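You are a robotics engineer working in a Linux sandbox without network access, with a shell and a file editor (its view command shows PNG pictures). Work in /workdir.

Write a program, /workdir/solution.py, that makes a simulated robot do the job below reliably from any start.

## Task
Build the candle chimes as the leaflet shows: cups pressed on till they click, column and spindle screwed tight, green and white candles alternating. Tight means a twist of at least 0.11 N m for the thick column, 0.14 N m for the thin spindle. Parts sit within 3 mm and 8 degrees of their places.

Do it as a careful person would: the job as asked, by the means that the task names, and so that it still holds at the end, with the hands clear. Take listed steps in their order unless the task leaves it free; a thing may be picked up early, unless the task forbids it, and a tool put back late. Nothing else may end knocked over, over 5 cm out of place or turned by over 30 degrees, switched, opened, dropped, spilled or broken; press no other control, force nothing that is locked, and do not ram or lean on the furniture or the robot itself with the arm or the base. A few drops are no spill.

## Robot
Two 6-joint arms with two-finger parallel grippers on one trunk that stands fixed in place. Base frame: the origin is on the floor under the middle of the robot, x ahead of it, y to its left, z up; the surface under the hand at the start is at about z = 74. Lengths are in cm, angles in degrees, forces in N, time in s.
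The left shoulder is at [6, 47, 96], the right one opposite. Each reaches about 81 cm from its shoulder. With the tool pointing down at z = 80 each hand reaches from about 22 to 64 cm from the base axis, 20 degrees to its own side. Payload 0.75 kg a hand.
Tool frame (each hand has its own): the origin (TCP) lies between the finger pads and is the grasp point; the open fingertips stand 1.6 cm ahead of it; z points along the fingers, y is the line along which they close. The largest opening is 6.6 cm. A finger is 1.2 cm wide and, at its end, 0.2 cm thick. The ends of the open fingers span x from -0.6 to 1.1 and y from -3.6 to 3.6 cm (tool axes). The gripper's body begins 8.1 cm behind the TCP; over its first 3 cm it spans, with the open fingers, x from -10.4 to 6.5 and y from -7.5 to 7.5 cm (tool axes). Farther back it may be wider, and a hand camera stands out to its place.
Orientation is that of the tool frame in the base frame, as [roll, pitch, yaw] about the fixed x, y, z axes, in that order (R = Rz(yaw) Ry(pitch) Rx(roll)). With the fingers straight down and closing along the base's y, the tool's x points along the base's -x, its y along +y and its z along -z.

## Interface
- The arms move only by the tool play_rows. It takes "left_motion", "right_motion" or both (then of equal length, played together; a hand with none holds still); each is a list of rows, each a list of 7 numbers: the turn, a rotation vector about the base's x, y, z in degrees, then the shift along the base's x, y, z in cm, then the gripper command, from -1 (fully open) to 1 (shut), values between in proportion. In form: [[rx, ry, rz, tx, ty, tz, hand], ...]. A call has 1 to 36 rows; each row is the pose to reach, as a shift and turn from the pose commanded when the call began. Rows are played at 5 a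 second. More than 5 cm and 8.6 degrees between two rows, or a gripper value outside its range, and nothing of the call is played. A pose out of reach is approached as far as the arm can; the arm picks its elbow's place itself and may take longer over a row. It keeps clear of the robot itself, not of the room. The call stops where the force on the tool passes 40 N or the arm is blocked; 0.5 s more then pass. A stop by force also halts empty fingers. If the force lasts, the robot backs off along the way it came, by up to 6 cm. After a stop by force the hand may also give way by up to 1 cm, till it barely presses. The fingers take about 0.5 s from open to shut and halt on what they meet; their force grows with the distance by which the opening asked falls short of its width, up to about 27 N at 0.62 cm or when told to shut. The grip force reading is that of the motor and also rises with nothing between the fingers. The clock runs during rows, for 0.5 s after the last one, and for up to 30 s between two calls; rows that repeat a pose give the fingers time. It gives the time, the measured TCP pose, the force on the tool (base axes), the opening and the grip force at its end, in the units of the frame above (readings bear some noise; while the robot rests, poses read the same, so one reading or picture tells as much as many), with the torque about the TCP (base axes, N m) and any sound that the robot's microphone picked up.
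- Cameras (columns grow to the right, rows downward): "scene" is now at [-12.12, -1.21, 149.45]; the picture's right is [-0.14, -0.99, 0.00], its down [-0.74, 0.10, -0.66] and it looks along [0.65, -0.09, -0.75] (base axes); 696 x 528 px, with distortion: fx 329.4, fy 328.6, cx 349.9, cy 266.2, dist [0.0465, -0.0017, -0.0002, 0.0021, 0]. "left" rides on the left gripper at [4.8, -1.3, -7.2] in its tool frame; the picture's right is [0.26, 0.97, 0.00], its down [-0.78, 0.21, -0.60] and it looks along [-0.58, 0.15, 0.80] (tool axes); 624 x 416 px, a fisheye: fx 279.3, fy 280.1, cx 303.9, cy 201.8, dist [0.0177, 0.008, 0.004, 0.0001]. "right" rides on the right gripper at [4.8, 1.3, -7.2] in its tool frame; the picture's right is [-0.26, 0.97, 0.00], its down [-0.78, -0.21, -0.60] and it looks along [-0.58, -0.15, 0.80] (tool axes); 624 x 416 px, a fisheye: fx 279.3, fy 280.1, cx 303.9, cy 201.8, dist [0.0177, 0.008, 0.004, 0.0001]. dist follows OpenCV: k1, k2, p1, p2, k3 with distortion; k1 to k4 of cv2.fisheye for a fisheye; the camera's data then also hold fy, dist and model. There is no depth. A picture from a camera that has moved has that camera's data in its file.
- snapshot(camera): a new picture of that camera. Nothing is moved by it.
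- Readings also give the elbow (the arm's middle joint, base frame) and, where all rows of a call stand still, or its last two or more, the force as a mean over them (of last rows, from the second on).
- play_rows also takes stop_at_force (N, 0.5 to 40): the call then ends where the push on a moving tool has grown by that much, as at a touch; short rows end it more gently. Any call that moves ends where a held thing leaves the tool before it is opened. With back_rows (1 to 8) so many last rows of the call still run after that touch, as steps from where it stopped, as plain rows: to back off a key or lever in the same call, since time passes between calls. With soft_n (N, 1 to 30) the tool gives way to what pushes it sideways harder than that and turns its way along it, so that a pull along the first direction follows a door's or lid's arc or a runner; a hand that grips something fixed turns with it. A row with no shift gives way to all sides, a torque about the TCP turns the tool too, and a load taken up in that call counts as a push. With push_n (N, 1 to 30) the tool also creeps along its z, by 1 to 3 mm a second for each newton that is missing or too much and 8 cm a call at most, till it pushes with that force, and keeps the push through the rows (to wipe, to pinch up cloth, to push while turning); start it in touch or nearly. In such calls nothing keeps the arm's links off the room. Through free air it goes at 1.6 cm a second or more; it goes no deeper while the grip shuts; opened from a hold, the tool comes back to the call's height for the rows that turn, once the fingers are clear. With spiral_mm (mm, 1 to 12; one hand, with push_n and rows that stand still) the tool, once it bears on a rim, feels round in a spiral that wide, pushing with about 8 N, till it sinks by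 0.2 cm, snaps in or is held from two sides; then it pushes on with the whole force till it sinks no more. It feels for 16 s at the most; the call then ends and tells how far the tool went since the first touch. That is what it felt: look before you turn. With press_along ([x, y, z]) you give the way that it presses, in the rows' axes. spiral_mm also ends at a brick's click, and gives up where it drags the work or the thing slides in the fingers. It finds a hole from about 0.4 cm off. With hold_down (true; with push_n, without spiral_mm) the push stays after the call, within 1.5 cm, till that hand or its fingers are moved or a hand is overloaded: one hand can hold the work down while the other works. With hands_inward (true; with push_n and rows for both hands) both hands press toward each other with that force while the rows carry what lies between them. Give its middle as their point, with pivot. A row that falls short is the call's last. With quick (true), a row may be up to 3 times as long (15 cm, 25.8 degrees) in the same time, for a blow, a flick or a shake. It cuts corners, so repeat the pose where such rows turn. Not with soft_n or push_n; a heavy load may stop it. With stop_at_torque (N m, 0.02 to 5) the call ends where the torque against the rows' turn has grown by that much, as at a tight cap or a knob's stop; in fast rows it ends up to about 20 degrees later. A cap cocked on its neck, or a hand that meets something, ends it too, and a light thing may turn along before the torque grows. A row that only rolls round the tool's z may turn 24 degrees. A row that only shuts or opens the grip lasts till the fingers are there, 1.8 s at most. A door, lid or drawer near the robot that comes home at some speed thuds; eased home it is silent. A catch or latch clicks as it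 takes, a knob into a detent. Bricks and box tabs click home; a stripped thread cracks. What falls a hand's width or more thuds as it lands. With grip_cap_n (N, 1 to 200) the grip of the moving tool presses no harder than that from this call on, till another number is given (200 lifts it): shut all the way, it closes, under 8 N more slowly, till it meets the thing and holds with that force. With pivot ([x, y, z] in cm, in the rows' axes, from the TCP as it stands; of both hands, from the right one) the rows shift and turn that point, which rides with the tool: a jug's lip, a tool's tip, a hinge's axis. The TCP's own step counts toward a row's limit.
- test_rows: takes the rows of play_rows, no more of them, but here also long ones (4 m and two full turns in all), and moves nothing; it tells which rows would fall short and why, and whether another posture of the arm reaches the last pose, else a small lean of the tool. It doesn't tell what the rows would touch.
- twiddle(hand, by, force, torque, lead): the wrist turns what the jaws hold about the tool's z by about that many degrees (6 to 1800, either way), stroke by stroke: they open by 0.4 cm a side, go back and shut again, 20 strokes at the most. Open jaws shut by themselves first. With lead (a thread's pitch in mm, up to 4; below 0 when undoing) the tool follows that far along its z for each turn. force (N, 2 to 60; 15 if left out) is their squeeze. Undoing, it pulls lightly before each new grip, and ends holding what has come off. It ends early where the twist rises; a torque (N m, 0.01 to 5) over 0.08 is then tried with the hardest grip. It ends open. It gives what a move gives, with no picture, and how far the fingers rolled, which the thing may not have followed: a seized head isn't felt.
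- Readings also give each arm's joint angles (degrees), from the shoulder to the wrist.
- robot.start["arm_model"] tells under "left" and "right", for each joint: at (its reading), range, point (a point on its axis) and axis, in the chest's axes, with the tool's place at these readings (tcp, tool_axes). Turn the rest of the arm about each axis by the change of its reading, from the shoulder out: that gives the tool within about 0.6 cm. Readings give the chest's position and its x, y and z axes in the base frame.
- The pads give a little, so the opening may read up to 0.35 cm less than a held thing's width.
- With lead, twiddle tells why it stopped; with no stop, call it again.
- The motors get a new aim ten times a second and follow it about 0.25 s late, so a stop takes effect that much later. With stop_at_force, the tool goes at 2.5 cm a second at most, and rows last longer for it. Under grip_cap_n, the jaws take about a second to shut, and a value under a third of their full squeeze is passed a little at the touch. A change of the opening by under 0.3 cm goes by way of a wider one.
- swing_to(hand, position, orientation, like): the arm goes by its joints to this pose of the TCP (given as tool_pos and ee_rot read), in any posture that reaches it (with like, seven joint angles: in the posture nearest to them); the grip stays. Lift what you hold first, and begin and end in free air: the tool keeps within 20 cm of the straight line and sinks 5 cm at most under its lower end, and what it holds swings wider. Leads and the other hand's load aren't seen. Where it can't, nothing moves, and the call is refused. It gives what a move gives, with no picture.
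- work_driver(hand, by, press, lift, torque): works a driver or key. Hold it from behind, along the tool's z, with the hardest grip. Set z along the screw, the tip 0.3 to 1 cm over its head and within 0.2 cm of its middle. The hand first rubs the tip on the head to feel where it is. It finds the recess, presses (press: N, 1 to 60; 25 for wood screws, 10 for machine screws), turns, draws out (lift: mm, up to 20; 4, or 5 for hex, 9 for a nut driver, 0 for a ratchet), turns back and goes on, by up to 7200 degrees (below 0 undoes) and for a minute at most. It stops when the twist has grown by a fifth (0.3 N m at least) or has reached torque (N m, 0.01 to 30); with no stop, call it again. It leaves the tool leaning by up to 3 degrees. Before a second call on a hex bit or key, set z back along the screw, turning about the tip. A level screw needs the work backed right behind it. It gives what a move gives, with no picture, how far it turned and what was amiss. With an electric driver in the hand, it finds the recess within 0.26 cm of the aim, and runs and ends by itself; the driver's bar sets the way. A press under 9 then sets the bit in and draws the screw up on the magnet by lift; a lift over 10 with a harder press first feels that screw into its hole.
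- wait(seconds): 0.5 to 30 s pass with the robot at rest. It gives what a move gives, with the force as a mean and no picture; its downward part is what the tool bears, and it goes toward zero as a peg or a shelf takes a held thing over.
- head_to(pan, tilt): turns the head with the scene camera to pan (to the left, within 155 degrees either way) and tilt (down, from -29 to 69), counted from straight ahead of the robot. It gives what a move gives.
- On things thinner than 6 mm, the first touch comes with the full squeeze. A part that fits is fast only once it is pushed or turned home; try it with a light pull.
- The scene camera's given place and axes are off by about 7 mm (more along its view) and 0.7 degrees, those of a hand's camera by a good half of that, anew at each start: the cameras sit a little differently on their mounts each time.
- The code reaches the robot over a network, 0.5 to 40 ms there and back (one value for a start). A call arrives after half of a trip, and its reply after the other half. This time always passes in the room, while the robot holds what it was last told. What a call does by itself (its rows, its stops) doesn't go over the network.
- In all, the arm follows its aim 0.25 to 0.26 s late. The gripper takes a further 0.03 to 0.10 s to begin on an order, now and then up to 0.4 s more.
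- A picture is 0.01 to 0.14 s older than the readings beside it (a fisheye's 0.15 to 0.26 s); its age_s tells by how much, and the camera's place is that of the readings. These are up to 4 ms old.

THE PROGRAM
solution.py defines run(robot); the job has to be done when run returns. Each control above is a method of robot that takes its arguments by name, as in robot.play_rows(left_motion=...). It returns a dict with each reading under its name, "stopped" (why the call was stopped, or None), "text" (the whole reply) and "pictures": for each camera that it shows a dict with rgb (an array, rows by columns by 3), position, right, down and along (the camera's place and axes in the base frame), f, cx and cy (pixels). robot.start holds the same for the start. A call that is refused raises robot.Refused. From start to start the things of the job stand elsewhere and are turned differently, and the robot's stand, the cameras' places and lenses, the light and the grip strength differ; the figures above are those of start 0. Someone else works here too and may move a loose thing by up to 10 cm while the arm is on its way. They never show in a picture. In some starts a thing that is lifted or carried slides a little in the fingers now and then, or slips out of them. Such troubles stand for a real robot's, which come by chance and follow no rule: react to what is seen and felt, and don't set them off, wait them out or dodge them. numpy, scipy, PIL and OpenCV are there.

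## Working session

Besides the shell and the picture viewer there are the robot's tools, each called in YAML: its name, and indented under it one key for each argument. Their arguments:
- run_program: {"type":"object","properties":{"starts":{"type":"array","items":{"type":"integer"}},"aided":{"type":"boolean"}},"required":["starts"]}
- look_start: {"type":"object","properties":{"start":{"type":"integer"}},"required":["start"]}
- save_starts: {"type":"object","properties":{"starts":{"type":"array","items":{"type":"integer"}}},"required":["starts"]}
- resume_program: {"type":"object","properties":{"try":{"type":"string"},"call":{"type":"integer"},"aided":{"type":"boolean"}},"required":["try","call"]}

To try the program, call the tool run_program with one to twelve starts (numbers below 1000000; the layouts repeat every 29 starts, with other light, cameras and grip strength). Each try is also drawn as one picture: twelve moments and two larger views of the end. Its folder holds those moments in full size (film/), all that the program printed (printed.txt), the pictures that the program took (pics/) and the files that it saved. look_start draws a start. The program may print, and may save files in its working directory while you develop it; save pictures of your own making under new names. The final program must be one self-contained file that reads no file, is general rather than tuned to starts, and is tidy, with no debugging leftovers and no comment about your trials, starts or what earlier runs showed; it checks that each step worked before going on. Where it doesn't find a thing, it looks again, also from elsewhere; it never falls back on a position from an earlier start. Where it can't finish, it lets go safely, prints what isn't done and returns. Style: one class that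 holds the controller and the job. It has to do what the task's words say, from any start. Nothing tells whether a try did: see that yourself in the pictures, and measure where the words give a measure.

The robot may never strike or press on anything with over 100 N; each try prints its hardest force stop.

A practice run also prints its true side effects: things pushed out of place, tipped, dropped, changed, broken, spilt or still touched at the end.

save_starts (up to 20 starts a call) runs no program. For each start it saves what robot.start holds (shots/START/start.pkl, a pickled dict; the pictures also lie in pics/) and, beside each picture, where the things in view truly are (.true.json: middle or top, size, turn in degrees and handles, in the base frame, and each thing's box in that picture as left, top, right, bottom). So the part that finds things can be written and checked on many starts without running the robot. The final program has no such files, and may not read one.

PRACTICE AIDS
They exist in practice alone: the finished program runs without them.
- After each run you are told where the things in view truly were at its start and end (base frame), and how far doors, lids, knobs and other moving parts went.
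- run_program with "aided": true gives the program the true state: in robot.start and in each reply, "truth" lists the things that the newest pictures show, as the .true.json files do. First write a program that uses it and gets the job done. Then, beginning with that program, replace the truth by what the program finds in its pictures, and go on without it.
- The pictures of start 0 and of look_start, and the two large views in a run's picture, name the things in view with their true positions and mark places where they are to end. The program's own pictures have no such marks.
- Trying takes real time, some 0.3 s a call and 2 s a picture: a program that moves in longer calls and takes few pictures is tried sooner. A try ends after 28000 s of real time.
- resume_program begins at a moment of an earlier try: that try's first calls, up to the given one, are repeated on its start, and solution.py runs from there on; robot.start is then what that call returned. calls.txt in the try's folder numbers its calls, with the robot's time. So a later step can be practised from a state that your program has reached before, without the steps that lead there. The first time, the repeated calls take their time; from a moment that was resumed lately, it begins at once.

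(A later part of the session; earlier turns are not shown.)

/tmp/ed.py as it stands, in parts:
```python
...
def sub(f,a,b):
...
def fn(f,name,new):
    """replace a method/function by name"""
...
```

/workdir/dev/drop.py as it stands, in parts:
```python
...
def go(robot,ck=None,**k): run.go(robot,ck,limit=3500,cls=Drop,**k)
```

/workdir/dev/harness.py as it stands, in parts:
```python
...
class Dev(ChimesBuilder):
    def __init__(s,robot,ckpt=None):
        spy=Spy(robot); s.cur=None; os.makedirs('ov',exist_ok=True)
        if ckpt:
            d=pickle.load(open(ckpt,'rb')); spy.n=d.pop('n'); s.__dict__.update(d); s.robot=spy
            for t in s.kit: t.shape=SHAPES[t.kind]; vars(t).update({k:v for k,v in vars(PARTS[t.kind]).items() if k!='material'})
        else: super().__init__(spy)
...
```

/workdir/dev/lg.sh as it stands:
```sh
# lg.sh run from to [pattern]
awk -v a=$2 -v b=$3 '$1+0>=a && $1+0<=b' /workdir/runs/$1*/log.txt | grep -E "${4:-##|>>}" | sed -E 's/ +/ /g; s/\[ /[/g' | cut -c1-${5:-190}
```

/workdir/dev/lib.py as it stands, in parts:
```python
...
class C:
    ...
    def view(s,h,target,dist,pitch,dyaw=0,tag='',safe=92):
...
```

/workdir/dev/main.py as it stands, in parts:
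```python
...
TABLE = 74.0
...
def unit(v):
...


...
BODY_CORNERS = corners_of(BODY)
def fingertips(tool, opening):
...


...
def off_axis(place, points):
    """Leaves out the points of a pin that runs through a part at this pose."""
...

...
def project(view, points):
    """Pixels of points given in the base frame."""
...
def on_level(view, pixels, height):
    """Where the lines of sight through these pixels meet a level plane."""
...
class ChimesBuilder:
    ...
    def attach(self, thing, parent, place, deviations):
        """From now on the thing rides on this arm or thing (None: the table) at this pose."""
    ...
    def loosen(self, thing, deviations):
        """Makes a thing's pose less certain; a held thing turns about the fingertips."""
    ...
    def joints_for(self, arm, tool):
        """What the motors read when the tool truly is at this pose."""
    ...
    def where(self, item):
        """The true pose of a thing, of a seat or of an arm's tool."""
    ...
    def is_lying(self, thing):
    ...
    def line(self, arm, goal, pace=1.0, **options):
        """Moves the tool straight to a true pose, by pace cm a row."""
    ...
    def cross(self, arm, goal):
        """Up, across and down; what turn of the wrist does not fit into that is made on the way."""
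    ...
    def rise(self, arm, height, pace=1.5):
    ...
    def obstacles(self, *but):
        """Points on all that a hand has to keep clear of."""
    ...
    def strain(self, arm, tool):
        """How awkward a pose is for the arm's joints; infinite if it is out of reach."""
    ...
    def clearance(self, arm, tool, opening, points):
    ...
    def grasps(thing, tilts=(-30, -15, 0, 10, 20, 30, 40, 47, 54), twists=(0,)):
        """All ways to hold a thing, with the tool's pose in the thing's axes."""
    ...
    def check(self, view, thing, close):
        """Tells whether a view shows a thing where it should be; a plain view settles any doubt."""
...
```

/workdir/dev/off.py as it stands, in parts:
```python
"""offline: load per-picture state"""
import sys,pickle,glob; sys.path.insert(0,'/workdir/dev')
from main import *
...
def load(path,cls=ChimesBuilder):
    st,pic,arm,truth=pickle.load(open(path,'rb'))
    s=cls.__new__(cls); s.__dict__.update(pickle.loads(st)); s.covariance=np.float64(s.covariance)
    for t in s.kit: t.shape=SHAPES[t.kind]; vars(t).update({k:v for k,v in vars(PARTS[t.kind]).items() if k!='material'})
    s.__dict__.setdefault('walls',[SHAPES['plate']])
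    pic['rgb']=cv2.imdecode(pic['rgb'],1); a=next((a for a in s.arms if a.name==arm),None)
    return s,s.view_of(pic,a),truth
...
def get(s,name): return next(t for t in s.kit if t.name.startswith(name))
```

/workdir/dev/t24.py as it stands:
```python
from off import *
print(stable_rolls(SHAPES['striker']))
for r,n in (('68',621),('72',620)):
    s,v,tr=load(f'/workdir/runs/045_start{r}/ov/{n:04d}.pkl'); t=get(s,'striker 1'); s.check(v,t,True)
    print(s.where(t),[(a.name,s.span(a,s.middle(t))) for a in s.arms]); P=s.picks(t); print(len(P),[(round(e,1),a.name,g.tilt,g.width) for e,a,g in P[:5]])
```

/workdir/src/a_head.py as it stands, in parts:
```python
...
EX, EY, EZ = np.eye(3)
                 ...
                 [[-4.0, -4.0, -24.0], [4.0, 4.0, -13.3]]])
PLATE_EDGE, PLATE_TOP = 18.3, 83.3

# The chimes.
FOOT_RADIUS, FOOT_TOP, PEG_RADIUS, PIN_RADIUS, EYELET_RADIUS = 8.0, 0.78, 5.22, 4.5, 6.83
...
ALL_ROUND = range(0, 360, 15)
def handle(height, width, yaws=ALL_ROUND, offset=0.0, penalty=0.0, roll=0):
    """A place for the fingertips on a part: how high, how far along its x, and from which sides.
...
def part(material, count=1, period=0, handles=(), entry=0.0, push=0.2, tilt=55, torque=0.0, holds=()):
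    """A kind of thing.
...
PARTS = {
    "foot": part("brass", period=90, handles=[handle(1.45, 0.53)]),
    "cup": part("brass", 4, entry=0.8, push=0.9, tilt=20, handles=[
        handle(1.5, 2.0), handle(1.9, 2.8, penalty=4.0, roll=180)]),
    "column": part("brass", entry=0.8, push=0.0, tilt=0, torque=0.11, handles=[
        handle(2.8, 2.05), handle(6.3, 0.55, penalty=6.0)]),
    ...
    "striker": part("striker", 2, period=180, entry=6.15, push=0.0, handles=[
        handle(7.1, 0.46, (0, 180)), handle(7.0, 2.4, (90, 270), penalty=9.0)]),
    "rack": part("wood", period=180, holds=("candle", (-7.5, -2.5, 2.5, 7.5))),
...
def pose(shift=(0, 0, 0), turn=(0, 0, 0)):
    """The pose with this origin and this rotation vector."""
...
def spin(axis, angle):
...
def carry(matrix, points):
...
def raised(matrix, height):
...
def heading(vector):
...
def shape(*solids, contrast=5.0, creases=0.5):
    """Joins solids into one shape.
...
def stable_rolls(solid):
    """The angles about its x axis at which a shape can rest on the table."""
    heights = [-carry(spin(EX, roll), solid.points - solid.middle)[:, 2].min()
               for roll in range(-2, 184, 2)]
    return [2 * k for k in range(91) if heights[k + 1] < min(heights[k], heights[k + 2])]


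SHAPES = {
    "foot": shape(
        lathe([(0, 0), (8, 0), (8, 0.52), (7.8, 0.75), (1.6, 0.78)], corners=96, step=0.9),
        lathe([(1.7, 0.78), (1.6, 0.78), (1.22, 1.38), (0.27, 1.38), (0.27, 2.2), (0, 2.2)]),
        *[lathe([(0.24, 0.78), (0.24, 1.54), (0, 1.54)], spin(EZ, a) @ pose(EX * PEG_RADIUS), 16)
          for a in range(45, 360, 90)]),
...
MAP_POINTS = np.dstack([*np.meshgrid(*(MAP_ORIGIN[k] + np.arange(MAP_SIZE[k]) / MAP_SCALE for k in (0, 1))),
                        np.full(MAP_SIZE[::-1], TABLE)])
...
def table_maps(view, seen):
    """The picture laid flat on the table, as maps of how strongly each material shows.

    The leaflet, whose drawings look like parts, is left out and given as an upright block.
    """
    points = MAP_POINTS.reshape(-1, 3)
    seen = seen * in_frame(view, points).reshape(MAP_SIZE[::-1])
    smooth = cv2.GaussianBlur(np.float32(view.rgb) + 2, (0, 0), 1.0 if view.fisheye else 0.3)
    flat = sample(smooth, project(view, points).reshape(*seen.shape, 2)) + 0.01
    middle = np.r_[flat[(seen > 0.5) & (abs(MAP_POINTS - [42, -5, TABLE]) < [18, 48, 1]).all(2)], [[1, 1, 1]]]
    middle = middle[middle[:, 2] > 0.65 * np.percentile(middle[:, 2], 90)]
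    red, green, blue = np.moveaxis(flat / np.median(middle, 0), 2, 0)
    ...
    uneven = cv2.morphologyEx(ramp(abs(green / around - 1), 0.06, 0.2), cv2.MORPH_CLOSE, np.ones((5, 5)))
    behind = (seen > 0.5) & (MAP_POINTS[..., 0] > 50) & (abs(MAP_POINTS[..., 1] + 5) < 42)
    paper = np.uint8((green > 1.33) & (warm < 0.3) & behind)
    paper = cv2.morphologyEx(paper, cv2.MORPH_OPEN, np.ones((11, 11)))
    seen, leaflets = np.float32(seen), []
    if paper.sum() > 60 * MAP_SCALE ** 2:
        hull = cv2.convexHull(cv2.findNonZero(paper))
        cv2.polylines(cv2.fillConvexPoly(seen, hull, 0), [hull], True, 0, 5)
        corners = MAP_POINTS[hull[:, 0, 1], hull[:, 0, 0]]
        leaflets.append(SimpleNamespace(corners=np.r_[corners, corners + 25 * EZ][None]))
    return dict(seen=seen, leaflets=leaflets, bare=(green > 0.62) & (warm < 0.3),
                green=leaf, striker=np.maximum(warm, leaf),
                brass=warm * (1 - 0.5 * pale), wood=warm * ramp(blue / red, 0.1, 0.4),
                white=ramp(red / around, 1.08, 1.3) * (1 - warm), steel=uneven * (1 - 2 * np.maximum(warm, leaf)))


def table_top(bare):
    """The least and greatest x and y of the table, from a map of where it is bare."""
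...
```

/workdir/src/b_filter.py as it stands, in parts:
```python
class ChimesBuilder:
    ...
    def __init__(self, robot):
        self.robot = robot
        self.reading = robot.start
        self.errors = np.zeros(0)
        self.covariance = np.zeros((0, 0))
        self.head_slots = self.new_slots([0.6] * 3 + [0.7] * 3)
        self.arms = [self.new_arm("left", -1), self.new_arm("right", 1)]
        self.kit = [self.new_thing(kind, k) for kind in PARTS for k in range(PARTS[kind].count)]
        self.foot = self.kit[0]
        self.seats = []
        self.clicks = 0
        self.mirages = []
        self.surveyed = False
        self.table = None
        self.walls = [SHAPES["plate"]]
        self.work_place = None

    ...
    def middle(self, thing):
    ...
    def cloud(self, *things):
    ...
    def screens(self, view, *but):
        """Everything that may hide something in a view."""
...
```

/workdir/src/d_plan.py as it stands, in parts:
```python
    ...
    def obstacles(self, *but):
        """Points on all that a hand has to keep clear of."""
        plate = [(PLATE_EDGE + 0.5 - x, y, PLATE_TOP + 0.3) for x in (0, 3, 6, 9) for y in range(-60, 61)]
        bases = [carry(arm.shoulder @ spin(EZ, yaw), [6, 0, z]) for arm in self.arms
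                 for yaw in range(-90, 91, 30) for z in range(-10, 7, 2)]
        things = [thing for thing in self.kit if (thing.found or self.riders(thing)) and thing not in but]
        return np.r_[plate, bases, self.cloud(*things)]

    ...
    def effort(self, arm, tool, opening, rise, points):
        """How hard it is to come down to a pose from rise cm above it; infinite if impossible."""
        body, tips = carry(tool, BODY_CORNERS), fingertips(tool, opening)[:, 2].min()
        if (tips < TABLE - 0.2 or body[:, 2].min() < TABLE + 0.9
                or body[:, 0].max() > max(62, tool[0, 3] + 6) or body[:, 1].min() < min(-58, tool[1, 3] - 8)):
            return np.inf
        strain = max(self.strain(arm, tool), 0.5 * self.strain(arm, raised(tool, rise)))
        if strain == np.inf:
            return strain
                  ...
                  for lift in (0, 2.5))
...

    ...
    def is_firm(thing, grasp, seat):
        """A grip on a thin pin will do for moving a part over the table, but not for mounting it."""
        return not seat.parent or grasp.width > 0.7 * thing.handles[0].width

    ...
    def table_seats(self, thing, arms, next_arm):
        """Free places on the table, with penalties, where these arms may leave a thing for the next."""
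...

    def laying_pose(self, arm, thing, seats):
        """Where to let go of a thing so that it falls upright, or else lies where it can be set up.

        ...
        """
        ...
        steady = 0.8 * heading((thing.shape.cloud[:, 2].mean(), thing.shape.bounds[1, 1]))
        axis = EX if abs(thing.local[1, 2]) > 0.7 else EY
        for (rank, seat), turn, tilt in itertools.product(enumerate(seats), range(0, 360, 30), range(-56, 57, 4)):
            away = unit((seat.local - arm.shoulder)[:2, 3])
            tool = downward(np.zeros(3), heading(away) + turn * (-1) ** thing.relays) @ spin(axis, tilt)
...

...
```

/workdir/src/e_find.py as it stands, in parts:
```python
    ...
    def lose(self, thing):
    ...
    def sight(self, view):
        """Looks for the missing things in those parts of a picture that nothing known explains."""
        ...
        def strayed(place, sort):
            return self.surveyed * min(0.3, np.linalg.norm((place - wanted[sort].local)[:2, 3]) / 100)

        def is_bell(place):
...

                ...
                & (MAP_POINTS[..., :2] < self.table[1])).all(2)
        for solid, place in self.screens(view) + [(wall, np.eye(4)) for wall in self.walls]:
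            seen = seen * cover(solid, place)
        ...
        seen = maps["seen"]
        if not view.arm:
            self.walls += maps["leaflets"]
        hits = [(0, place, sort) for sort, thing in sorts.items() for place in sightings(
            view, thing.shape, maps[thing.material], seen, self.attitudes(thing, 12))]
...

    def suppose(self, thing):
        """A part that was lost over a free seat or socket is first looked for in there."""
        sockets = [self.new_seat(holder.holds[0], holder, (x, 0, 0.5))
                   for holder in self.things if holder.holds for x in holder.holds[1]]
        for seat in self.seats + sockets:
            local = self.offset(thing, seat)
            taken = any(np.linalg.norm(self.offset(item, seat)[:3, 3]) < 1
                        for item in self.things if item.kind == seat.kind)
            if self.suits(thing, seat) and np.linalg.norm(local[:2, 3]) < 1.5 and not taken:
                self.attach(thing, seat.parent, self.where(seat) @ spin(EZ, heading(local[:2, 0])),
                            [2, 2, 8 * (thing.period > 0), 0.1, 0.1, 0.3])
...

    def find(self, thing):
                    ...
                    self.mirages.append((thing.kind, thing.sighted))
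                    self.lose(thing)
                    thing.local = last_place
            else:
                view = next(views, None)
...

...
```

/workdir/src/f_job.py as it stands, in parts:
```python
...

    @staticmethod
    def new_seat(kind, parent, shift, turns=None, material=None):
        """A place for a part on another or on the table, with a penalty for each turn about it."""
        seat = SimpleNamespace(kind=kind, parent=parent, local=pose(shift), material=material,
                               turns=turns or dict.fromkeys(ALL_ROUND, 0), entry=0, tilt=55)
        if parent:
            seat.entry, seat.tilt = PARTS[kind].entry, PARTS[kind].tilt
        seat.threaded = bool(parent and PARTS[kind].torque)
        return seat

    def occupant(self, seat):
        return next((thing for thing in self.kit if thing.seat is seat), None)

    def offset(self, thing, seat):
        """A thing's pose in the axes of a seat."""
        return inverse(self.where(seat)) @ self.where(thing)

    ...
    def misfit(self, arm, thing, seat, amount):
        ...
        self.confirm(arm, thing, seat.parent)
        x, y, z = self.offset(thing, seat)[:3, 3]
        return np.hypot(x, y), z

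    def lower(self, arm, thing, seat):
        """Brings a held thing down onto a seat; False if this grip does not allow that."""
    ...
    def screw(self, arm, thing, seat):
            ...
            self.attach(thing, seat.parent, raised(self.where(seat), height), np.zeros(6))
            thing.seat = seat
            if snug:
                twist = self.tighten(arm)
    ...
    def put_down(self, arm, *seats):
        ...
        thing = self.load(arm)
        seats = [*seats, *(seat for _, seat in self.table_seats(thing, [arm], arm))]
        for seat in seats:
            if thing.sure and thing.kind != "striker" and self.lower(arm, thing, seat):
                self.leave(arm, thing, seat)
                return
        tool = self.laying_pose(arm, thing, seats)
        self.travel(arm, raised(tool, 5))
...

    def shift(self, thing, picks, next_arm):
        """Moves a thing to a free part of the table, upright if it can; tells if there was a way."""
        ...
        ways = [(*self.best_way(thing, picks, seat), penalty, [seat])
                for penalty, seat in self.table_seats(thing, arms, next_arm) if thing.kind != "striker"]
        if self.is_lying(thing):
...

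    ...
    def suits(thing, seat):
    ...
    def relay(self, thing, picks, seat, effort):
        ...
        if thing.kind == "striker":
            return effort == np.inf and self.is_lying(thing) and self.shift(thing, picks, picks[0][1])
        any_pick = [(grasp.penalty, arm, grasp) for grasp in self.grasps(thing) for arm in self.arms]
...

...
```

```bash
cd /workdir/dev; export OMP_NUM_THREADS=1; cat > /tmp/e.py <<'E'
import sys; sys.path.insert(0,'/workdir/dev')
from ed import *
sub('a_head.py','''    heights = [-carry(spin(EX, roll), solid.points - solid.middle)[:, 2].min()
               for roll in range(-2, 184, 2)]''','''    centre = np.average(solid.corners.mean(1), 0, np.ptp(solid.corners, axis=1).prod(1))
    heights = [-carry(spin(EX, roll), solid.points - centre)[:, 2].min() for roll in range(-2, 184, 2)]''')
sub('a_head.py','''        handle(7.1, 0.46, (0, 180)), handle(7.0, 2.4, (90, 270), penalty=9.0)]),''','''        handle(7.1, 0.46, (0, 180)), handle(7.0, 2.4, (90, 270), penalty=9.0),
        handle(4.0, 0.32, (90, 270), penalty=4.0)]),''')
sub('d_plan.py','''        return not seat.parent or grasp.width > 0.7 * thing.handles[0].width''','''        return not seat.final or grasp.width > 0.75 * thing.handles[0].width''')
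sub('d_plan.py','''    def laying_pose(self''','''    def sockets(self, thing):
        """The free sockets for a part in its holder."""
        seats = [self.new_seat(thing.kind, holder, (x, 0, 0.5)) for holder in self.things
                 if thing.kind in holder.holds for x in holder.holds[1]]
        others = [item for item in self.things if item.kind == thing.kind]
        return [seat for seat in seats
                if all(np.linalg.norm(self.offset(item, seat)[:3, 3]) > 1 for item in others)]

    def resting_seats(self, thing, arms, next_arm):
        """Places, with penalties, where a thing can be left standing."""
        if thing.kind == "striker":
            return [(0, seat) for seat in self.sockets(thing)]
        return self.table_seats(thing, arms, next_arm)

    def laying_pose(self''')
sub('d_plan.py','''    def laying_pose(self, arm, thing, seats):''','''    def laying_pose(self, arm, thing):''')
sub('d_plan.py','''        axis = EX if abs(thing.local[1, 2]) > 0.7 else EY
''','''        axis = EX if abs(thing.local[1, 2]) > 0.7 else EY
        seats = [seat for _, seat in self.table_seats(thing, [arm], arm)]
''')
fn('e_find.py','suppose','''    def suppose(self, thing):
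        """A part that was lost over a free seat or socket is first looked for in there."""
        for seat in self.seats + self.sockets(thing):
            local = self.offset(thing, seat)
            if self.suits(thing, seat) and np.linalg.norm(local[:2, 3]) < 1.5 and not self.occupant(seat):
                self.attach(thing, seat.parent, self.where(seat) @ spin(EZ, heading(local[:2, 0])),
                            [2, 2, 8 * (thing.period > 0), 0.1, 0.1, 0.3])
                thing.found, thing.sighted = True, np.zeros(3)
                thing.seat = seat if seat.final and thing.kind != "cup" else None
''')
fn('f_job.py','new_seat','''    @staticmethod
    def new_seat(kind, parent, shift, turns=None, material=None):
        """A place for a part, with a penalty for each turn about it.

        It is on the table, in a holder or, if it is final, on another part.
        """
        seat = SimpleNamespace(kind=kind, parent=parent, local=pose(shift), material=material,
                               turns=turns or dict.fromkeys(ALL_ROUND, 0), entry=0, tilt=55,
                               final=bool(parent) and not parent.holds)
        if seat.final:
            seat.entry, seat.tilt = PARTS[kind].entry, PARTS[kind].tilt
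        elif parent:
            seat.entry = parent.shape.bounds[1, 2] - shift[2]
        seat.threaded = seat.final and PARTS[kind].torque > 0
        return seat
''')
sub('f_job.py','''            thing.seat = seat
            self.loosen(thing, np.multiply(''','''            thing.seat = seat if seat.final else None
            self.loosen(thing, np.multiply(''')
sub('f_job.py','''        seats = [*seats, *(seat for _, seat in self.table_seats(thing, [arm], arm))]
        for seat in seats:
            if thing.sure and thing.kind != "striker" and self.lower(arm, thing, seat):''','''        for seat in (*seats, *(seat for _, seat in self.resting_seats(thing, [arm], arm))):
            if thing.sure and self.lower(arm, thing, seat):''')
sub('f_job.py','self.laying_pose(arm, thing, seats)','self.laying_pose(arm, thing)')
sub('f_job.py','''                for penalty, seat in self.table_seats(thing, arms, next_arm) if thing.kind != "striker"]''','''                for penalty, seat in self.resting_seats(thing, arms, next_arm)]''')
sub('f_job.py','''            return effort == np.inf and self.is_lying(thing) and self.shift''','''            return self.is_lying(thing) and self.shift''')
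E
python3 /tmp/e.py; sh build.sh; grep -n "laying_pose\|table_seats" *.py | grep -v '^main' | cut -c1-120
python3 - <<'E'
s=open('/workdir/dev/harness.py').read()
s=s.replace("s.__dict__.update(d); s.robot=spy\n","s.__dict__.update(d); s.robot=spy; s.__dict__.setdefault('walls',[SHAPES['plate']])\n            for x in s.seats: x.final=True\n")
open('/workdir/dev/harness.py','w').write(s)
s=open('/workdir/dev/off.py').read()
s=s.replace("    s.__dict__.setdefault('walls'","    for x in s.seats: x.final=True\n    s.__dict__.setdefault('walls'").replace("    return s\ndef get","    for x in s.seats: x.final=True\n    return s\ndef get")
open('/workdir/dev/off.py','w').write(s)
E
python3 t24.py | grep -v '^ \[\|^\[\['; for r in 68 72; do grep -E 'CKPT.*wheel' /workdir/runs/045_start$r/log.txt; done; for r in 70 74; do grep -E 'CKPT.*column' /workdir/runs/045_start$r/log.txt; done; sh lg.sh 045_start70 200 600 'SAY|take |lose|lower ' 150 | head -50
```

```text
drop.py:10:                s.rise(arm,2); ss=s.table_seats(t,[arm],arm); p=ss[rng.integers(len(ss))][1].local[:3,3]+EZ*r
t14.py:8:    print([(round(p,1),x.local[:2,3]) for p,x in s.table_seats(t,[P[0][1]],s.arms[0])])
t17.py:11:    t0=time.time(); T=s.laying_pose(arm,t,[x for _,x in s.table_seats(t,[arm],arm)]); print(y,arm.name,g.tilt,
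[0, 96, 180]
0 []
3 [(np.float64(13.5), 'right', 104, 0.32), (np.float64(13.6), 'right', 108, 0.32), (np.float64(13.8), 'right', 112, 0.32)]
CKPT 519 wheel 845.0
CKPT 568 wheel 914.5
CKPT 198 column 346.8
CKPT 213 column 380.0
210 ## lose bar 1 est [34.85 -23.72 82.28] yaw 171.6 lean 9.5 | true [35.1, -22.7, 74.9] 155.0 90 t=371
210 ## SAY Trying again: bar 1 has left the fingers.
218 ## lose bar 1 est [34.96 -22.57 74. ] yaw -26.6 lean 121.6 | true [35.1, -22.7, 74.9] 155.0 90 t=387
230 ## lose bell 1 est [45.3 -36.3 75.34] yaw 0.0 lean 0.0 | true [44.4, -34.9, 75.3] -52.0 0 t=456
238 ## lose bell 1 est [55.64 -33.26 75.87] yaw -36.5 lean 122.1 | true [44.4, -34.9, 75.3] -52.0 0 t=479
244 ## lose bell 1 est [29.27 1.2 76.87] yaw -0.6 lean 169.2 | true [30.6, -31.7, 75.3] 153.0 0 t=513
252 ## lose bell 1 est [29.09 7.24 75.89] yaw 50.0 lean 136.0 | true [30.6, -31.7, 75.3] 153.0 0 t=576
258 ## lose bell 1 est [29.96 -5.55 75.11] yaw 96.0 lean 136.0 | true [30.6, -31.7, 75.3] 153.0 0 t=596
273 ## lose bell 1 est [32.55 -31.68 75.11] yaw -96.0 lean 136.0 | true [30.6, -31.7, 75.3] 153.0 0 t=648
286 ## lose bell 1 est [31.9 9.39 75.34] yaw 0.0 lean 0.0 | true [30.6, -31.7, 75.3] 153.0 0 t=690
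295 ## lose bar 1 est [27.57 -2.64 75.6 ] yaw 89.6 lean 178.3 | true [35.1, -22.7, 74.9] 155.0 90 t=721
299 ## take right bar 1 tilt 90 w 0.55 [24.26 24.71 130.07 75.77 28.85 155.24] t=732
308 ## lower bar 1 on [33.4 -18. ] t=758
308 ## lower bar 1 on [49.4 -12. ] t=758
308 ## lower bar 1 on [33.4 -44. ] t=758
308 ## lower bar 1 on [53.4 -14. ] t=758
308 ## lower bar 1 on [37.4 -16. ] t=758
308 ## lower bar 1 on [45.4 -12. ] t=758
314 ## lose bar 1 est [33.4 -44.03 75.87] yaw -48.3 lean 39.5 | true [33.3, -44.3, 74.9] 133.0 90 t=774
319 ## take right bar 1 tilt 90 w 0.55 [-11.64 14.41 149.53 88.12 20.84 128.49] t=786
328 ## lower bar 1 on [33.4 -44. ] t=807
328 ## lower bar 1 on [33.4 -18. ] t=807
328 ## lower bar 1 on [37.4 -42. ] t=807
328 ## lower bar 1 on [49.4 -12. ] t=807
328 ## lower bar 1 on [53.4 -14. ] t=807
328 ## lower bar 1 on [37.4 -16. ] t=807
334 ## lose bar 1 est [33.51 -44.11 75.86] yaw -54.9 lean 38.7 | true [33.2, -44.3, 74.9] 127.0 90 t=823
341 ## lose bar 1 est [32.98 -43.95 74.01] yaw -55.7 lean 118.0 | true [33.2, -44.3, 74.9] 127.0 90 t=842
349 ## take right bar 1 tilt 112 w 0.53 [71.96 51.03 65.77 -9.31 62.84 -102.15] t=893
351 ## lose bar 1 est [26.85 -0.58 75.79] yaw -91.3 lean 120.4 | true [33.2, -44.3, 74.9] 127.0 90 t=903
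351 ## SAY Trying again: bar 1 is not where it was.
360 ## lose bar 1 est [32.68 -44.08 74.69] yaw -52.6 lean 121.2 | true [33.2, -44.3, 74.9] 127.0 90 t=928
366 ## take right bell 2 tilt 0 w 3.25 [31.08 18.98 133.36 -0.15 28.44 44.3 ] t=943
374 ## lower bell 2 on [31.71 -32. ] t=957
381 ## take right bell 2 tilt 0 w 3.25 [29.6 19.5 132.29 -0.12 29.04 42.78] t=965
389 ## lower bell 2 on [31.71 -32. ] t=975
396 ## lose bar 1 est [33.06 -44.6 74.67] yaw -52.7 lean 120.4 | true [33.2, -44.3, 74.9] 127.0 90 t=984
402 ## take right bar 1 tilt 90 w 0.55 [-11.31 14.4 151.97 94.58 23.31 -58.27] t=998
412 ## lower bar 1 on [33.4 -44. ] t=1017
412 ## lower bar 1 on [33.4 -18. ] t=1017
412 ## lower bar 1 on [37.4 -42. ] t=1017
412 ## lower bar 1 on [49.4 -12. ] t=1017
412 ## lower bar 1 on [53.4 -14. ] t=1017
412 ## lower bar 1 on [37.4 -16. ] t=1017
417 ## lose bar 1 est [33.4 -43.99 75.81] yaw -53.2 lean 39.0 | true [33.1, -44.0, 74.9] 127.0 90 t=1030
422 ## SAY Cannot go on: no hand can bring bar 1 to its seat.
425 ## SAY Not done: bar 1, spindle 1, bell 1, bell 2, candle 1, candle 2, candle 3, candle 4, wheel 1, striker 1, striker 2.
```

```bash
cd /workdir/dev; export OMP_NUM_THREADS=1; cat > t24.py <<'E'
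from off import *
s,v,tr=load(f'/workdir/runs/045_start68/ov/0621.pkl'); t=get(s,'striker 1'); s.check(v,t,True)
place=s.where(t); print(place); arm=s.arms[1]; points=off_axis(place,s.obstacles(t))
for g in s.grasps(t,(-90,-54,54,90)):
    tool=place@g.pose
    if abs(tool[2,1])<.35 and tool[2,2]<-.5:
        tips=fingertips(tool,g.width+1.6)[:,2].min()
        print(g.width,g.tilt,'tips %.2f'%tips,s.joints_for(arm,tool),s.strain(arm,tool),carry(tool,BODY_CORNERS)[:,0].max(),s.clearance(arm,tool,g.width+1.6,points[points[:,2]>tips+.1]))
E
python3 t24.py
```

```text
[[  0.99   0.1   -0.01  54.6 ]
 [ -0.01  -0.05  -1.   -28.73]
 [ -0.1    0.99  -0.05  74.87]
 [  0.     0.     0.     1.  ]]
2.4 90 tips 73.89 [ 10.99  47.83  74.85   4.07  61.55 -83.95] 0.0020432072149490724 63.166630810085834 3.1893127612142544
2.4 54 tips 73.68 [  -2.6    50.94   78.77   42.81   64.49 -117.27] 0.22629121882679495 63.00148171431181 4.0
2.4 54 tips 73.72 [-3.13 51.4  78.7  42.72 64.49 62.11] 0.22535932829911043 62.961140972806575 4.0
2.4 90 tips 73.89 [10.33 47.66 75.26  4.01 61.35 95.41] 0.0019832168086007635 63.16039296968752 3.314381780840292
0.32 90 tips 74.13 [ 14.22  48.88  72.41   4.35  62.73 -80.77] 0.002331887385140546 63.197820012077415 2.749752550467576
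0.32 54 tips 73.92 [   0.83   50.72   78.92   44.07   62.73 -115.1 ] 0.23976904471426255 63.03267091630339 3.72260754041752
0.32 54 tips 73.96 [ 0.3  51.13 78.94 44.02 62.7  64.23] 0.2392519541833412 62.992330174798155 3.7836117128983715
0.32 90 tips 74.13 [13.58 48.64 72.96  4.29 62.47 98.6 ] 0.002275928813320533 63.1915821716791 2.8350941813092025
```

```bash
cd /workdir/dev; export OMP_NUM_THREADS=1; cat > t22.py <<'E'
from off import *
from scipy.optimize import least_squares
s,v,tr=load('/workdir/runs/045_start76/ov/0005.pkl')
P=np.array([[216,178],[322,149],[195,88],[316,63]],float)+[100,60]
B=on_level(v,P[:2],TABLE); u=unit(B[1]-B[0]); n=np.cross(EZ,u); print(B,np.linalg.norm(B[1]-B[0]),n)
r=least_squares(lambda x:(project(v,B+x[0]*n+x[1]*EZ)-P[2:]).ravel(),[5,20]); print(r.x,r.fun,np.degrees(np.arctan2(*r.x)))
E
python3 t22.py
```

```text
[[ 55.53   4.75  74.  ]
 [ 66.46 -35.66  74.  ]] 41.86462914688508 [ 0.97  0.26 -0.  ]
[14.86 25.34] [-0.91  0.29  0.25 -0.09] 30.38560427303683
```

```bash
cd /workdir/dev; export OMP_NUM_THREADS=1; cat > /tmp/e.py <<'E'
import sys; sys.path.insert(0,'/workdir/dev')
from ed import *
sub('a_head.py','is left out and given as an upright block.','is left out and given as points on it.')
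sub('a_head.py','''        corners = MAP_POINTS[hull[:, 0, 1], hull[:, 0, 0]]
        leaflets.append(SimpleNamespace(corners=np.r_[corners, corners + 25 * EZ][None]))
''','''        rows = np.flatnonzero(cv2.fillConvexPoly(paper, hull, 1).any(1))[::6]
        edge = MAP_POINTS[rows, paper[rows].argmax(1)]
        sheet = np.concatenate([edge + height * LEAFLET_SLOPE for height in range(0, 26, 2)])
        leaflets.append(SimpleNamespace(corners=sheet[None]))
''')
sub('a_head.py','''PLATE_EDGE, PLATE_TOP = 18.3, 83.3
''','''PLATE_EDGE, PLATE_TOP = 18.3, 83.3
LEAFLET_SLOPE = np.array([0.5, 0.0, 1.0])
''')
sub('e_find.py','''        for solid, place in self.screens(view) + [(wall, np.eye(4)) for wall in self.walls]:''','''        fixtures = [(solid, np.eye(4)) for solid in (SHAPES["plate"], *self.leaflets)]
        for solid, place in self.screens(view) + fixtures:''')
sub('e_find.py','''        if not view.arm:
            self.walls += maps["leaflets"]
''','''        if not view.arm and not self.leaflets:
            self.leaflets = maps["leaflets"]
''')
sub('b_filter.py','''        self.walls = [SHAPES["plate"]]
''','''        self.leaflets = []
''')
sub('d_plan.py','''        return np.r_[plate, bases, self.cloud(*things)]''','''        return np.concatenate([plate, bases, self.cloud(*things), *(item.corners[0] for item in self.leaflets)])''')
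sub('d_plan.py','max(62, tool[0, 3] + 6)','max(62, tool[0, 3] + 9)')
sub('f_job.py','''        self.lose(thing)
        self.rise(arm, thing.shape.radius + 4)''','''        self.lose(thing)
        self.line(arm, raised(self.where(arm) @ pose(-2 * EZ), 0.3), 0.7, rest=1)
        self.rise(arm, thing.shape.radius + 2.5)''')
E
python3 /tmp/e.py; sh build.sh; sed -i "s/setdefault('walls',\[SHAPES\['plate'\]\])/setdefault('leaflets',[])/" off.py harness.py
cat > t23.py <<'E'
from off import *
s,v,tr=load('/workdir/runs/045_start76/ov/0005.pkl'); s.table=table_top(table_maps(v,1)['bare']); s.sight(v); W=s.leaflets; print(W[0].corners.shape,W[0].corners[0,:30:4])
for n in (9,63,107):
    s,v,tr=load(f'/workdir/runs/045_start76/ov/{n:04d}.pkl'); s.leaflets=W; c=get(s,'cup 1'); print(c.found,end=' '); s.sight(v); print(c.found,s.middle(c))
E
python3 t23.py
cat > /workdir/solution.py <<'E'
import os,sys
os.environ['OMP_NUM_THREADS']='1'; os.environ['OPENBLAS_NUM_THREADS']='1'
sys.path.insert(0,'/workdir/dev')
from drop import go
def run(robot): go(robot,'/workdir/runs/045_start68/ck_519.pkl')
E
```

```text
(1, 403, 3) [[ 75.   -36.    74.  ]
 [ 67.25 -30.    74.  ]
 [ 64.75 -24.    74.  ]
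 [ 62.75 -18.    74.  ]
 [ 60.75 -12.    74.  ]
 [ 58.75  -6.    74.  ]
 [ 56.75   0.    74.  ]
 [ 58.5    6.    74.  ]]
False False [0.  0.  1.4]
False False [ 62.16 -11.65  75.4 ]
False False [69.6  -9.19 75.44]
```

resume_program:
  try: "045_start68"
  call: 519
  aided: true

```text
start 68: the program ran to its end; ended at 1159 s after 153 calls; force stops 0; side effects: none; picture: runs/046_start68/film.png
truly, at the start (base frame, cm): chimes foot middle [45.7, -8.5, 75.1], turned -146.0 degrees; green chime candle middle [56.0, 23.6, 77.6], turned -106.0 degrees; white chime candle middle [54.6, 18.8, 77.6], turned -106.0 degrees; green chime candle middle [53.2, 14.0, 77.6], turned -106.0 degrees; white chime candle middle [51.8, 9.2, 77.6], turned -106.0 degrees; bell bar middle [27.1, -33.1, 74.9], turned -167.0 degrees; bell middle [30.3, -16.2, 75.3], turned -97.0 degrees; bell middle [27.7, -24.4, 75.3], turned -1.0 degrees; fan wheel middle [27.4, -48.9, 75.7], turned -127.0 degrees; clover striker middle [50.3, -25.0, 79.0], turned -116.0 degrees; clover striker middle [47.6, -30.5, 79.0], turned -116.0 degrees; candle cup middle [28.6, 27.6, 75.4], turned -17.0 degrees; candle cup middle [23.6, -4.9, 75.4], turned -180.0 degrees; candle cup middle [64.5, 29.4, 75.4], turned -36.0 degrees; candle cup middle [27.8, 11.0, 75.4], turned -140.0 degrees; thick column middle [45.7, 6.1, 77.8], turned -19.0 degrees
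truly, at the end (base frame, cm): chimes foot middle [31.1, 1.4, 75.1], turned -147.0 degrees; green chime candle middle [26.0, 2.6, 79.2], turned -118.0 degrees; white chime candle middle [32.3, 6.5, 79.2], turned 63.0 degrees; green chime candle middle [36.2, 0.3, 79.2], turned 107.0 degrees; white chime candle middle [30.0, -3.7, 79.2], turned -58.0 degrees; bell bar middle [31.1, 1.5, 82.5], turned 126.0 degrees; bell middle [28.5, 5.2, 83.6], turned 58.0 degrees; bell middle [33.8, -2.1, 83.6], turned 155.0 degrees; fan wheel middle [31.1, 1.4, 90.3], turned -148.0 degrees; clover striker middle [36.9, 5.0, 87.8], turned 64.0 degrees; clover striker middle [25.2, -2.2, 87.8], turned -57.0 degrees; candle cup middle [26.0, 2.6, 76.2], turned -45.0 degrees; candle cup middle [30.0, -3.7, 76.2], turned 168.0 degrees; candle cup middle [32.3, 6.5, 76.2], turned -48.0 degrees; candle cup middle [36.2, 0.3, 76.2], turned -94.0 degrees; thick column middle [31.1, 1.4, 79.2], turned -104.0 degrees
532 striker 1 has left the fingers.
568 striker 1 has shifted.
646 striker 1 has not gone onto its seat.
672 The chimes are built.
669:striker 672:clear_hands [] cpu 77
```

```bash
cd /workdir; sh dev/lg.sh 046_start68 530 650 '##|>>|misfit' 160; cat > /workdir/solution.py <<'E'
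import os,sys
os.environ['OMP_NUM_THREADS']='1'; os.environ['OPENBLAS_NUM_THREADS']='1'
sys.path.insert(0,'/workdir/dev')
from drop import go
def run(robot): go(robot,'/workdir/runs/045_start70/ck_198.pkl',stop=10)
E
```

```text
532 ## lose striker 1 est [53.36 -38.48 84.77] yaw 63.1 lean 5.5 | true [51.5, -34.2, 74.8] -19.0 96 t=867
532 ## SAY Trying again: striker 1 has left the fingers.
536 ## sight 1s striker[51. -34.]96 t=873
538 ## take right striker 2 tilt 20 w 0.46 [14.6 21.88 108.53 25.74 37.91 -70.71] t=877
544 ## taken 0.44 [0.1 -0.05 0.14 -0.11 -0.03 -0.04] t=888
546 ## picked 0.44 [0.35 -0.64 0.46 -0.21 -0.02 -0.05] t=890
546 ## lower striker 2 on wheel 1 t=890
548 misfit [0.23 8.12] lean 161 [1.0, 3.0, 5.3]
550 misfit [0.06 6.82] lean 161 [2.6, 2.6, 5.0]
552 misfit [0.08 5.16] lean 161 [0.8, 2.2, 5.5]
554 misfit [0.11 4.3 ] lean 161 [0.7, 2.0, 4.9]
556 misfit [0.1 0.03] lean 161 [1.0, 2.2, 5.0]
556 ## lowered True [-0.06 0.07 0.03] F [1.0, 2.2, 5.0] [59.21 23.6 86.36 19.78 63.52 -79.56] t=909
560 ## left [0.03 0.01 -0.02] striker 2 est [25.5 -2.55 87.61] yaw 127.9 lean 2.4 | true [25.6, -2.5, 87.6] -52.0 2 t=913
560 ## lose striker 1 est [51.17 -34.18 74.77] yaw 159.6 lean 95.8 | true [51.5, -34.2, 74.8] -19.0 96 t=913
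562 ## sight 0s striker[51. -34.]96 t=924
564 ## take right striker 1 tilt 76 w 0.32 [22.1 50.98 70.5 -13.36 73.54 -45.4 ] t=926
568 ## SAY Trying again: striker 1 has shifted.
570 ## take right striker 1 tilt 76 w 0.32 [22.65 50.06 72.37 -14.65 71.53 -44.42] t=945
576 ## taken 0.24 [-0.08 -0.14 0.06 0.08 0.01 -0.09] t=957
578 ## picked 0.24 [-2.74 -4.72 -1.42 -0.45 -0.14 0.78] t=960
578 ## lower striker 1 on block 1 t=960
578 ## lowered False [-5.9 -5.69 6.65] F [-1.8, -1.3, -6.8] [23.23 42.47 72.74 -15.31 77.88 -44.86] t=960
578 ## lower striker 1 on block 1 t=960
578 ## lowered False [-12. -5.69 6.65] F [-1.8, -1.3, -6.8] [23.23 42.47 72.74 -15.31 77.88 -44.86] t=960
583 ## lose striker 1 est [53.04 -37.98 74.79] yaw -18.5 lean 95.3 | true [53.2, -37.5, 74.8] 163.0 96 t=973
587 ## sight 0s striker[53. -38.]96 t=982
589 ## take right striker 1 tilt 52 w 0.32 [-5.83 41.01 104.43 71.03 44.43 -143.63] t=984
600 ## taken 0.22 [-0.18 0.07 0.08 0.02 0.07 0.06] t=1008
602 ## picked 0.22 [-3.11 -0.08 2.35 -0.03 0.01 0.08] t=1011
602 ## lower striker 1 on block 1 t=1011
605 misfit [0.2 4.88] lean 128 [3.1, 2.9, 4.0]
607 misfit [0.13 3.6 ] lean 128 [3.8, 2.4, 3.3]
613 misfit [0.14 1.99] lean 128 [-10.2, -7.3, 3.6]
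615 misfit [0.07 1.18] lean 128 [-7.6, -5.5, 4.3]
617 misfit [0.06 -0. ] lean 128 [-13.9, -10.7, 7.3]
617 ## lowered True [0.04 0.04 -0. ] F [-13.9, -10.7, 7.3] [39.19 55.3 67.44 -37.69 94.47 -43.72] t=1032
621 ## left [-0.11 0.02 -0.05] striker 1 est [47.39 -30.67 78.97] yaw -35.6 lean 2.5 | true [47.6, -30.6, 79.0] 145.0 3 t=1036
621 ## take right striker 1 tilt 20 w 0.46 [13.7 36.86 82.3 17.53 75.2 -140.54] t=1036
628 ## taken 0.44 [0.21 0.06 0.06 -0.05 -0.01 -0.05] t=1048
630 ## picked 0.44 [0.15 -1.19 0.61 -0.22 0.01 -0.08] t=1050
630 ## lower striker 1 on wheel 1 t=1050
633 misfit [0.18 8.16] lean 162 [13.7, 23.2, 6.0]
635 misfit [0.06 6.71] lean 161 [1.2, 3.8, 5.5]
637 misfit [0.07 5.29] lean 161 [11.7, 20.8, 4.7]
639 misfit [0.08 4.57] lean 161 [2.4, 5.3, 5.4]
641 misfit [0.56 -0.02] lean 162 [2.1, 3.9, 4.2]
643 misfit [0.1 6.75] lean 161 [-12.7, -19.8, -7.0]
646 ## SAY Trying again: striker 1 has not gone onto its seat.
648 ## lower striker 1 on wheel 1 t=1099
```

resume_program:
  try: "045_start70"
  call: 198
  aided: true

```text
start 70: the program ran to its end; ended at 423 s after 44 calls; force stops 0; side effects: none; picture: runs/047_start70/film.png
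truly, at the start (base frame, cm): chimes foot middle [49.3, -10.8, 75.1], turned -78.0 degrees; green chime candle middle [57.7, 17.6, 77.6], turned -66.0 degrees; white chime candle middle [59.7, 13.0, 77.6], turned -66.0 degrees; green chime candle middle [61.7, 8.5, 77.6], turned -66.0 degrees; white chime candle middle [63.7, 3.9, 77.6], turned -66.0 degrees; bell bar middle [34.3, -23.8, 74.9], turned 172.0 degrees; bell middle [44.4, -34.9, 75.3], turned -52.0 degrees; bell middle [30.6, -31.7, 75.3], turned 153.0 degrees; fan wheel middle [50.3, -48.6, 75.7], turned -102.0 degrees; clover striker middle [61.3, -27.2, 79.0], turned -128.0 degrees; clover striker middle [57.5, -32.0, 79.0], turned -128.0 degrees; candle cup middle [29.7, -13.4, 75.4], turned -126.0 degrees; candle cup middle [49.2, 4.7, 75.4], turned -3.0 degrees; candle cup middle [44.7, 21.9, 75.4], turned 32.0 degrees; candle cup middle [60.9, 28.2, 75.4], turned -5.0 degrees; thick column middle [39.4, 11.0, 77.8], turned 132.0 degrees
truly, at the end (base frame, cm): chimes foot middle [33.6, 1.5, 75.1], turned -79.0 degrees; green chime candle middle [57.7, 17.6, 77.6], turned -66.0 degrees; white chime candle middle [59.7, 13.0, 77.6], turned -66.0 degrees; green chime candle middle [61.7, 8.5, 77.6], turned -66.0 degrees; white chime candle middle [63.7, 3.9, 77.6], turned -66.0 degrees; bell bar middle [33.7, 1.5, 82.5], turned -76.0 degrees; bell middle [44.4, -34.9, 75.3], turned -52.0 degrees; bell middle [30.6, -31.7, 75.3], turned 153.0 degrees; clover striker middle [61.3, -27.2, 79.0], turned -128.0 degrees; candle cup middle [30.7, -2.8, 76.2], turned -116.0 degrees; candle cup middle [38.0, -1.4, 76.2], turned -26.0 degrees; candle cup middle [29.3, 4.5, 76.2], turned -2.0 degrees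; candle cup middle [36.6, 5.9, 76.2], turned -55.0 degrees; thick column middle [33.6, 1.5, 79.2], turned 151.0 degrees; thin spindle middle [28.5, 15.8, 78.3], turned 78.0 degrees; candle block middle [60.7, 10.8, 74.9], turned -66.0 degrees
210 bar 1 has left the fingers.
242:bar [] cpu 17
```

```bash
cd /workdir/dev; export OMP_NUM_THREADS=1; cat > /tmp/e.py <<'E'
import sys; sys.path.insert(0,'/workdir/dev')
from ed import *
sub('f_job.py','''        x, y, z = self.offset(thing, seat)[:3, 3]
        return np.hypot(x, y), z''','''        local = self.offset(thing, seat)
        at_mouth = carry(local, EZ * max(0, seat.entry - local[2, 3]))
        return np.linalg.norm(at_mouth[:2]), local[2, 3]''')
E
python3 /tmp/e.py; sh build.sh; python3 mock.py 18 2>&1 | tail -3; cp -r ../src src_047
cat > /workdir/solution.py <<'E'
import os,sys
os.environ['OMP_NUM_THREADS']='1'; os.environ['OPENBLAS_NUM_THREADS']='1'
sys.path.insert(0,'/workdir/dev')
from run import go
def run(robot): go(robot)
E
cp /workdir/solution.py /workdir/dev/stub.py; df -h /workdir | tail -1; du -sh /workdir/runs
```

```text
The chimes are built.
18 49s sim 647 calls 462 {'park': 46, 'cross': 220, 'line': 86, 'settle': 69, 'grip': 53, 'x': 22, 'rise': 60, 'roll': 87} fooR0 cupL10 cupL20 cupL0 cupL0 colL0 barR0 spiR0 belR0 belR30 canL20 canL20 canL20 canL20 wheR10 strR30 strR20
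/dev/vda        252G   12G   70G  14% /
9.3G	/workdir/runs
```

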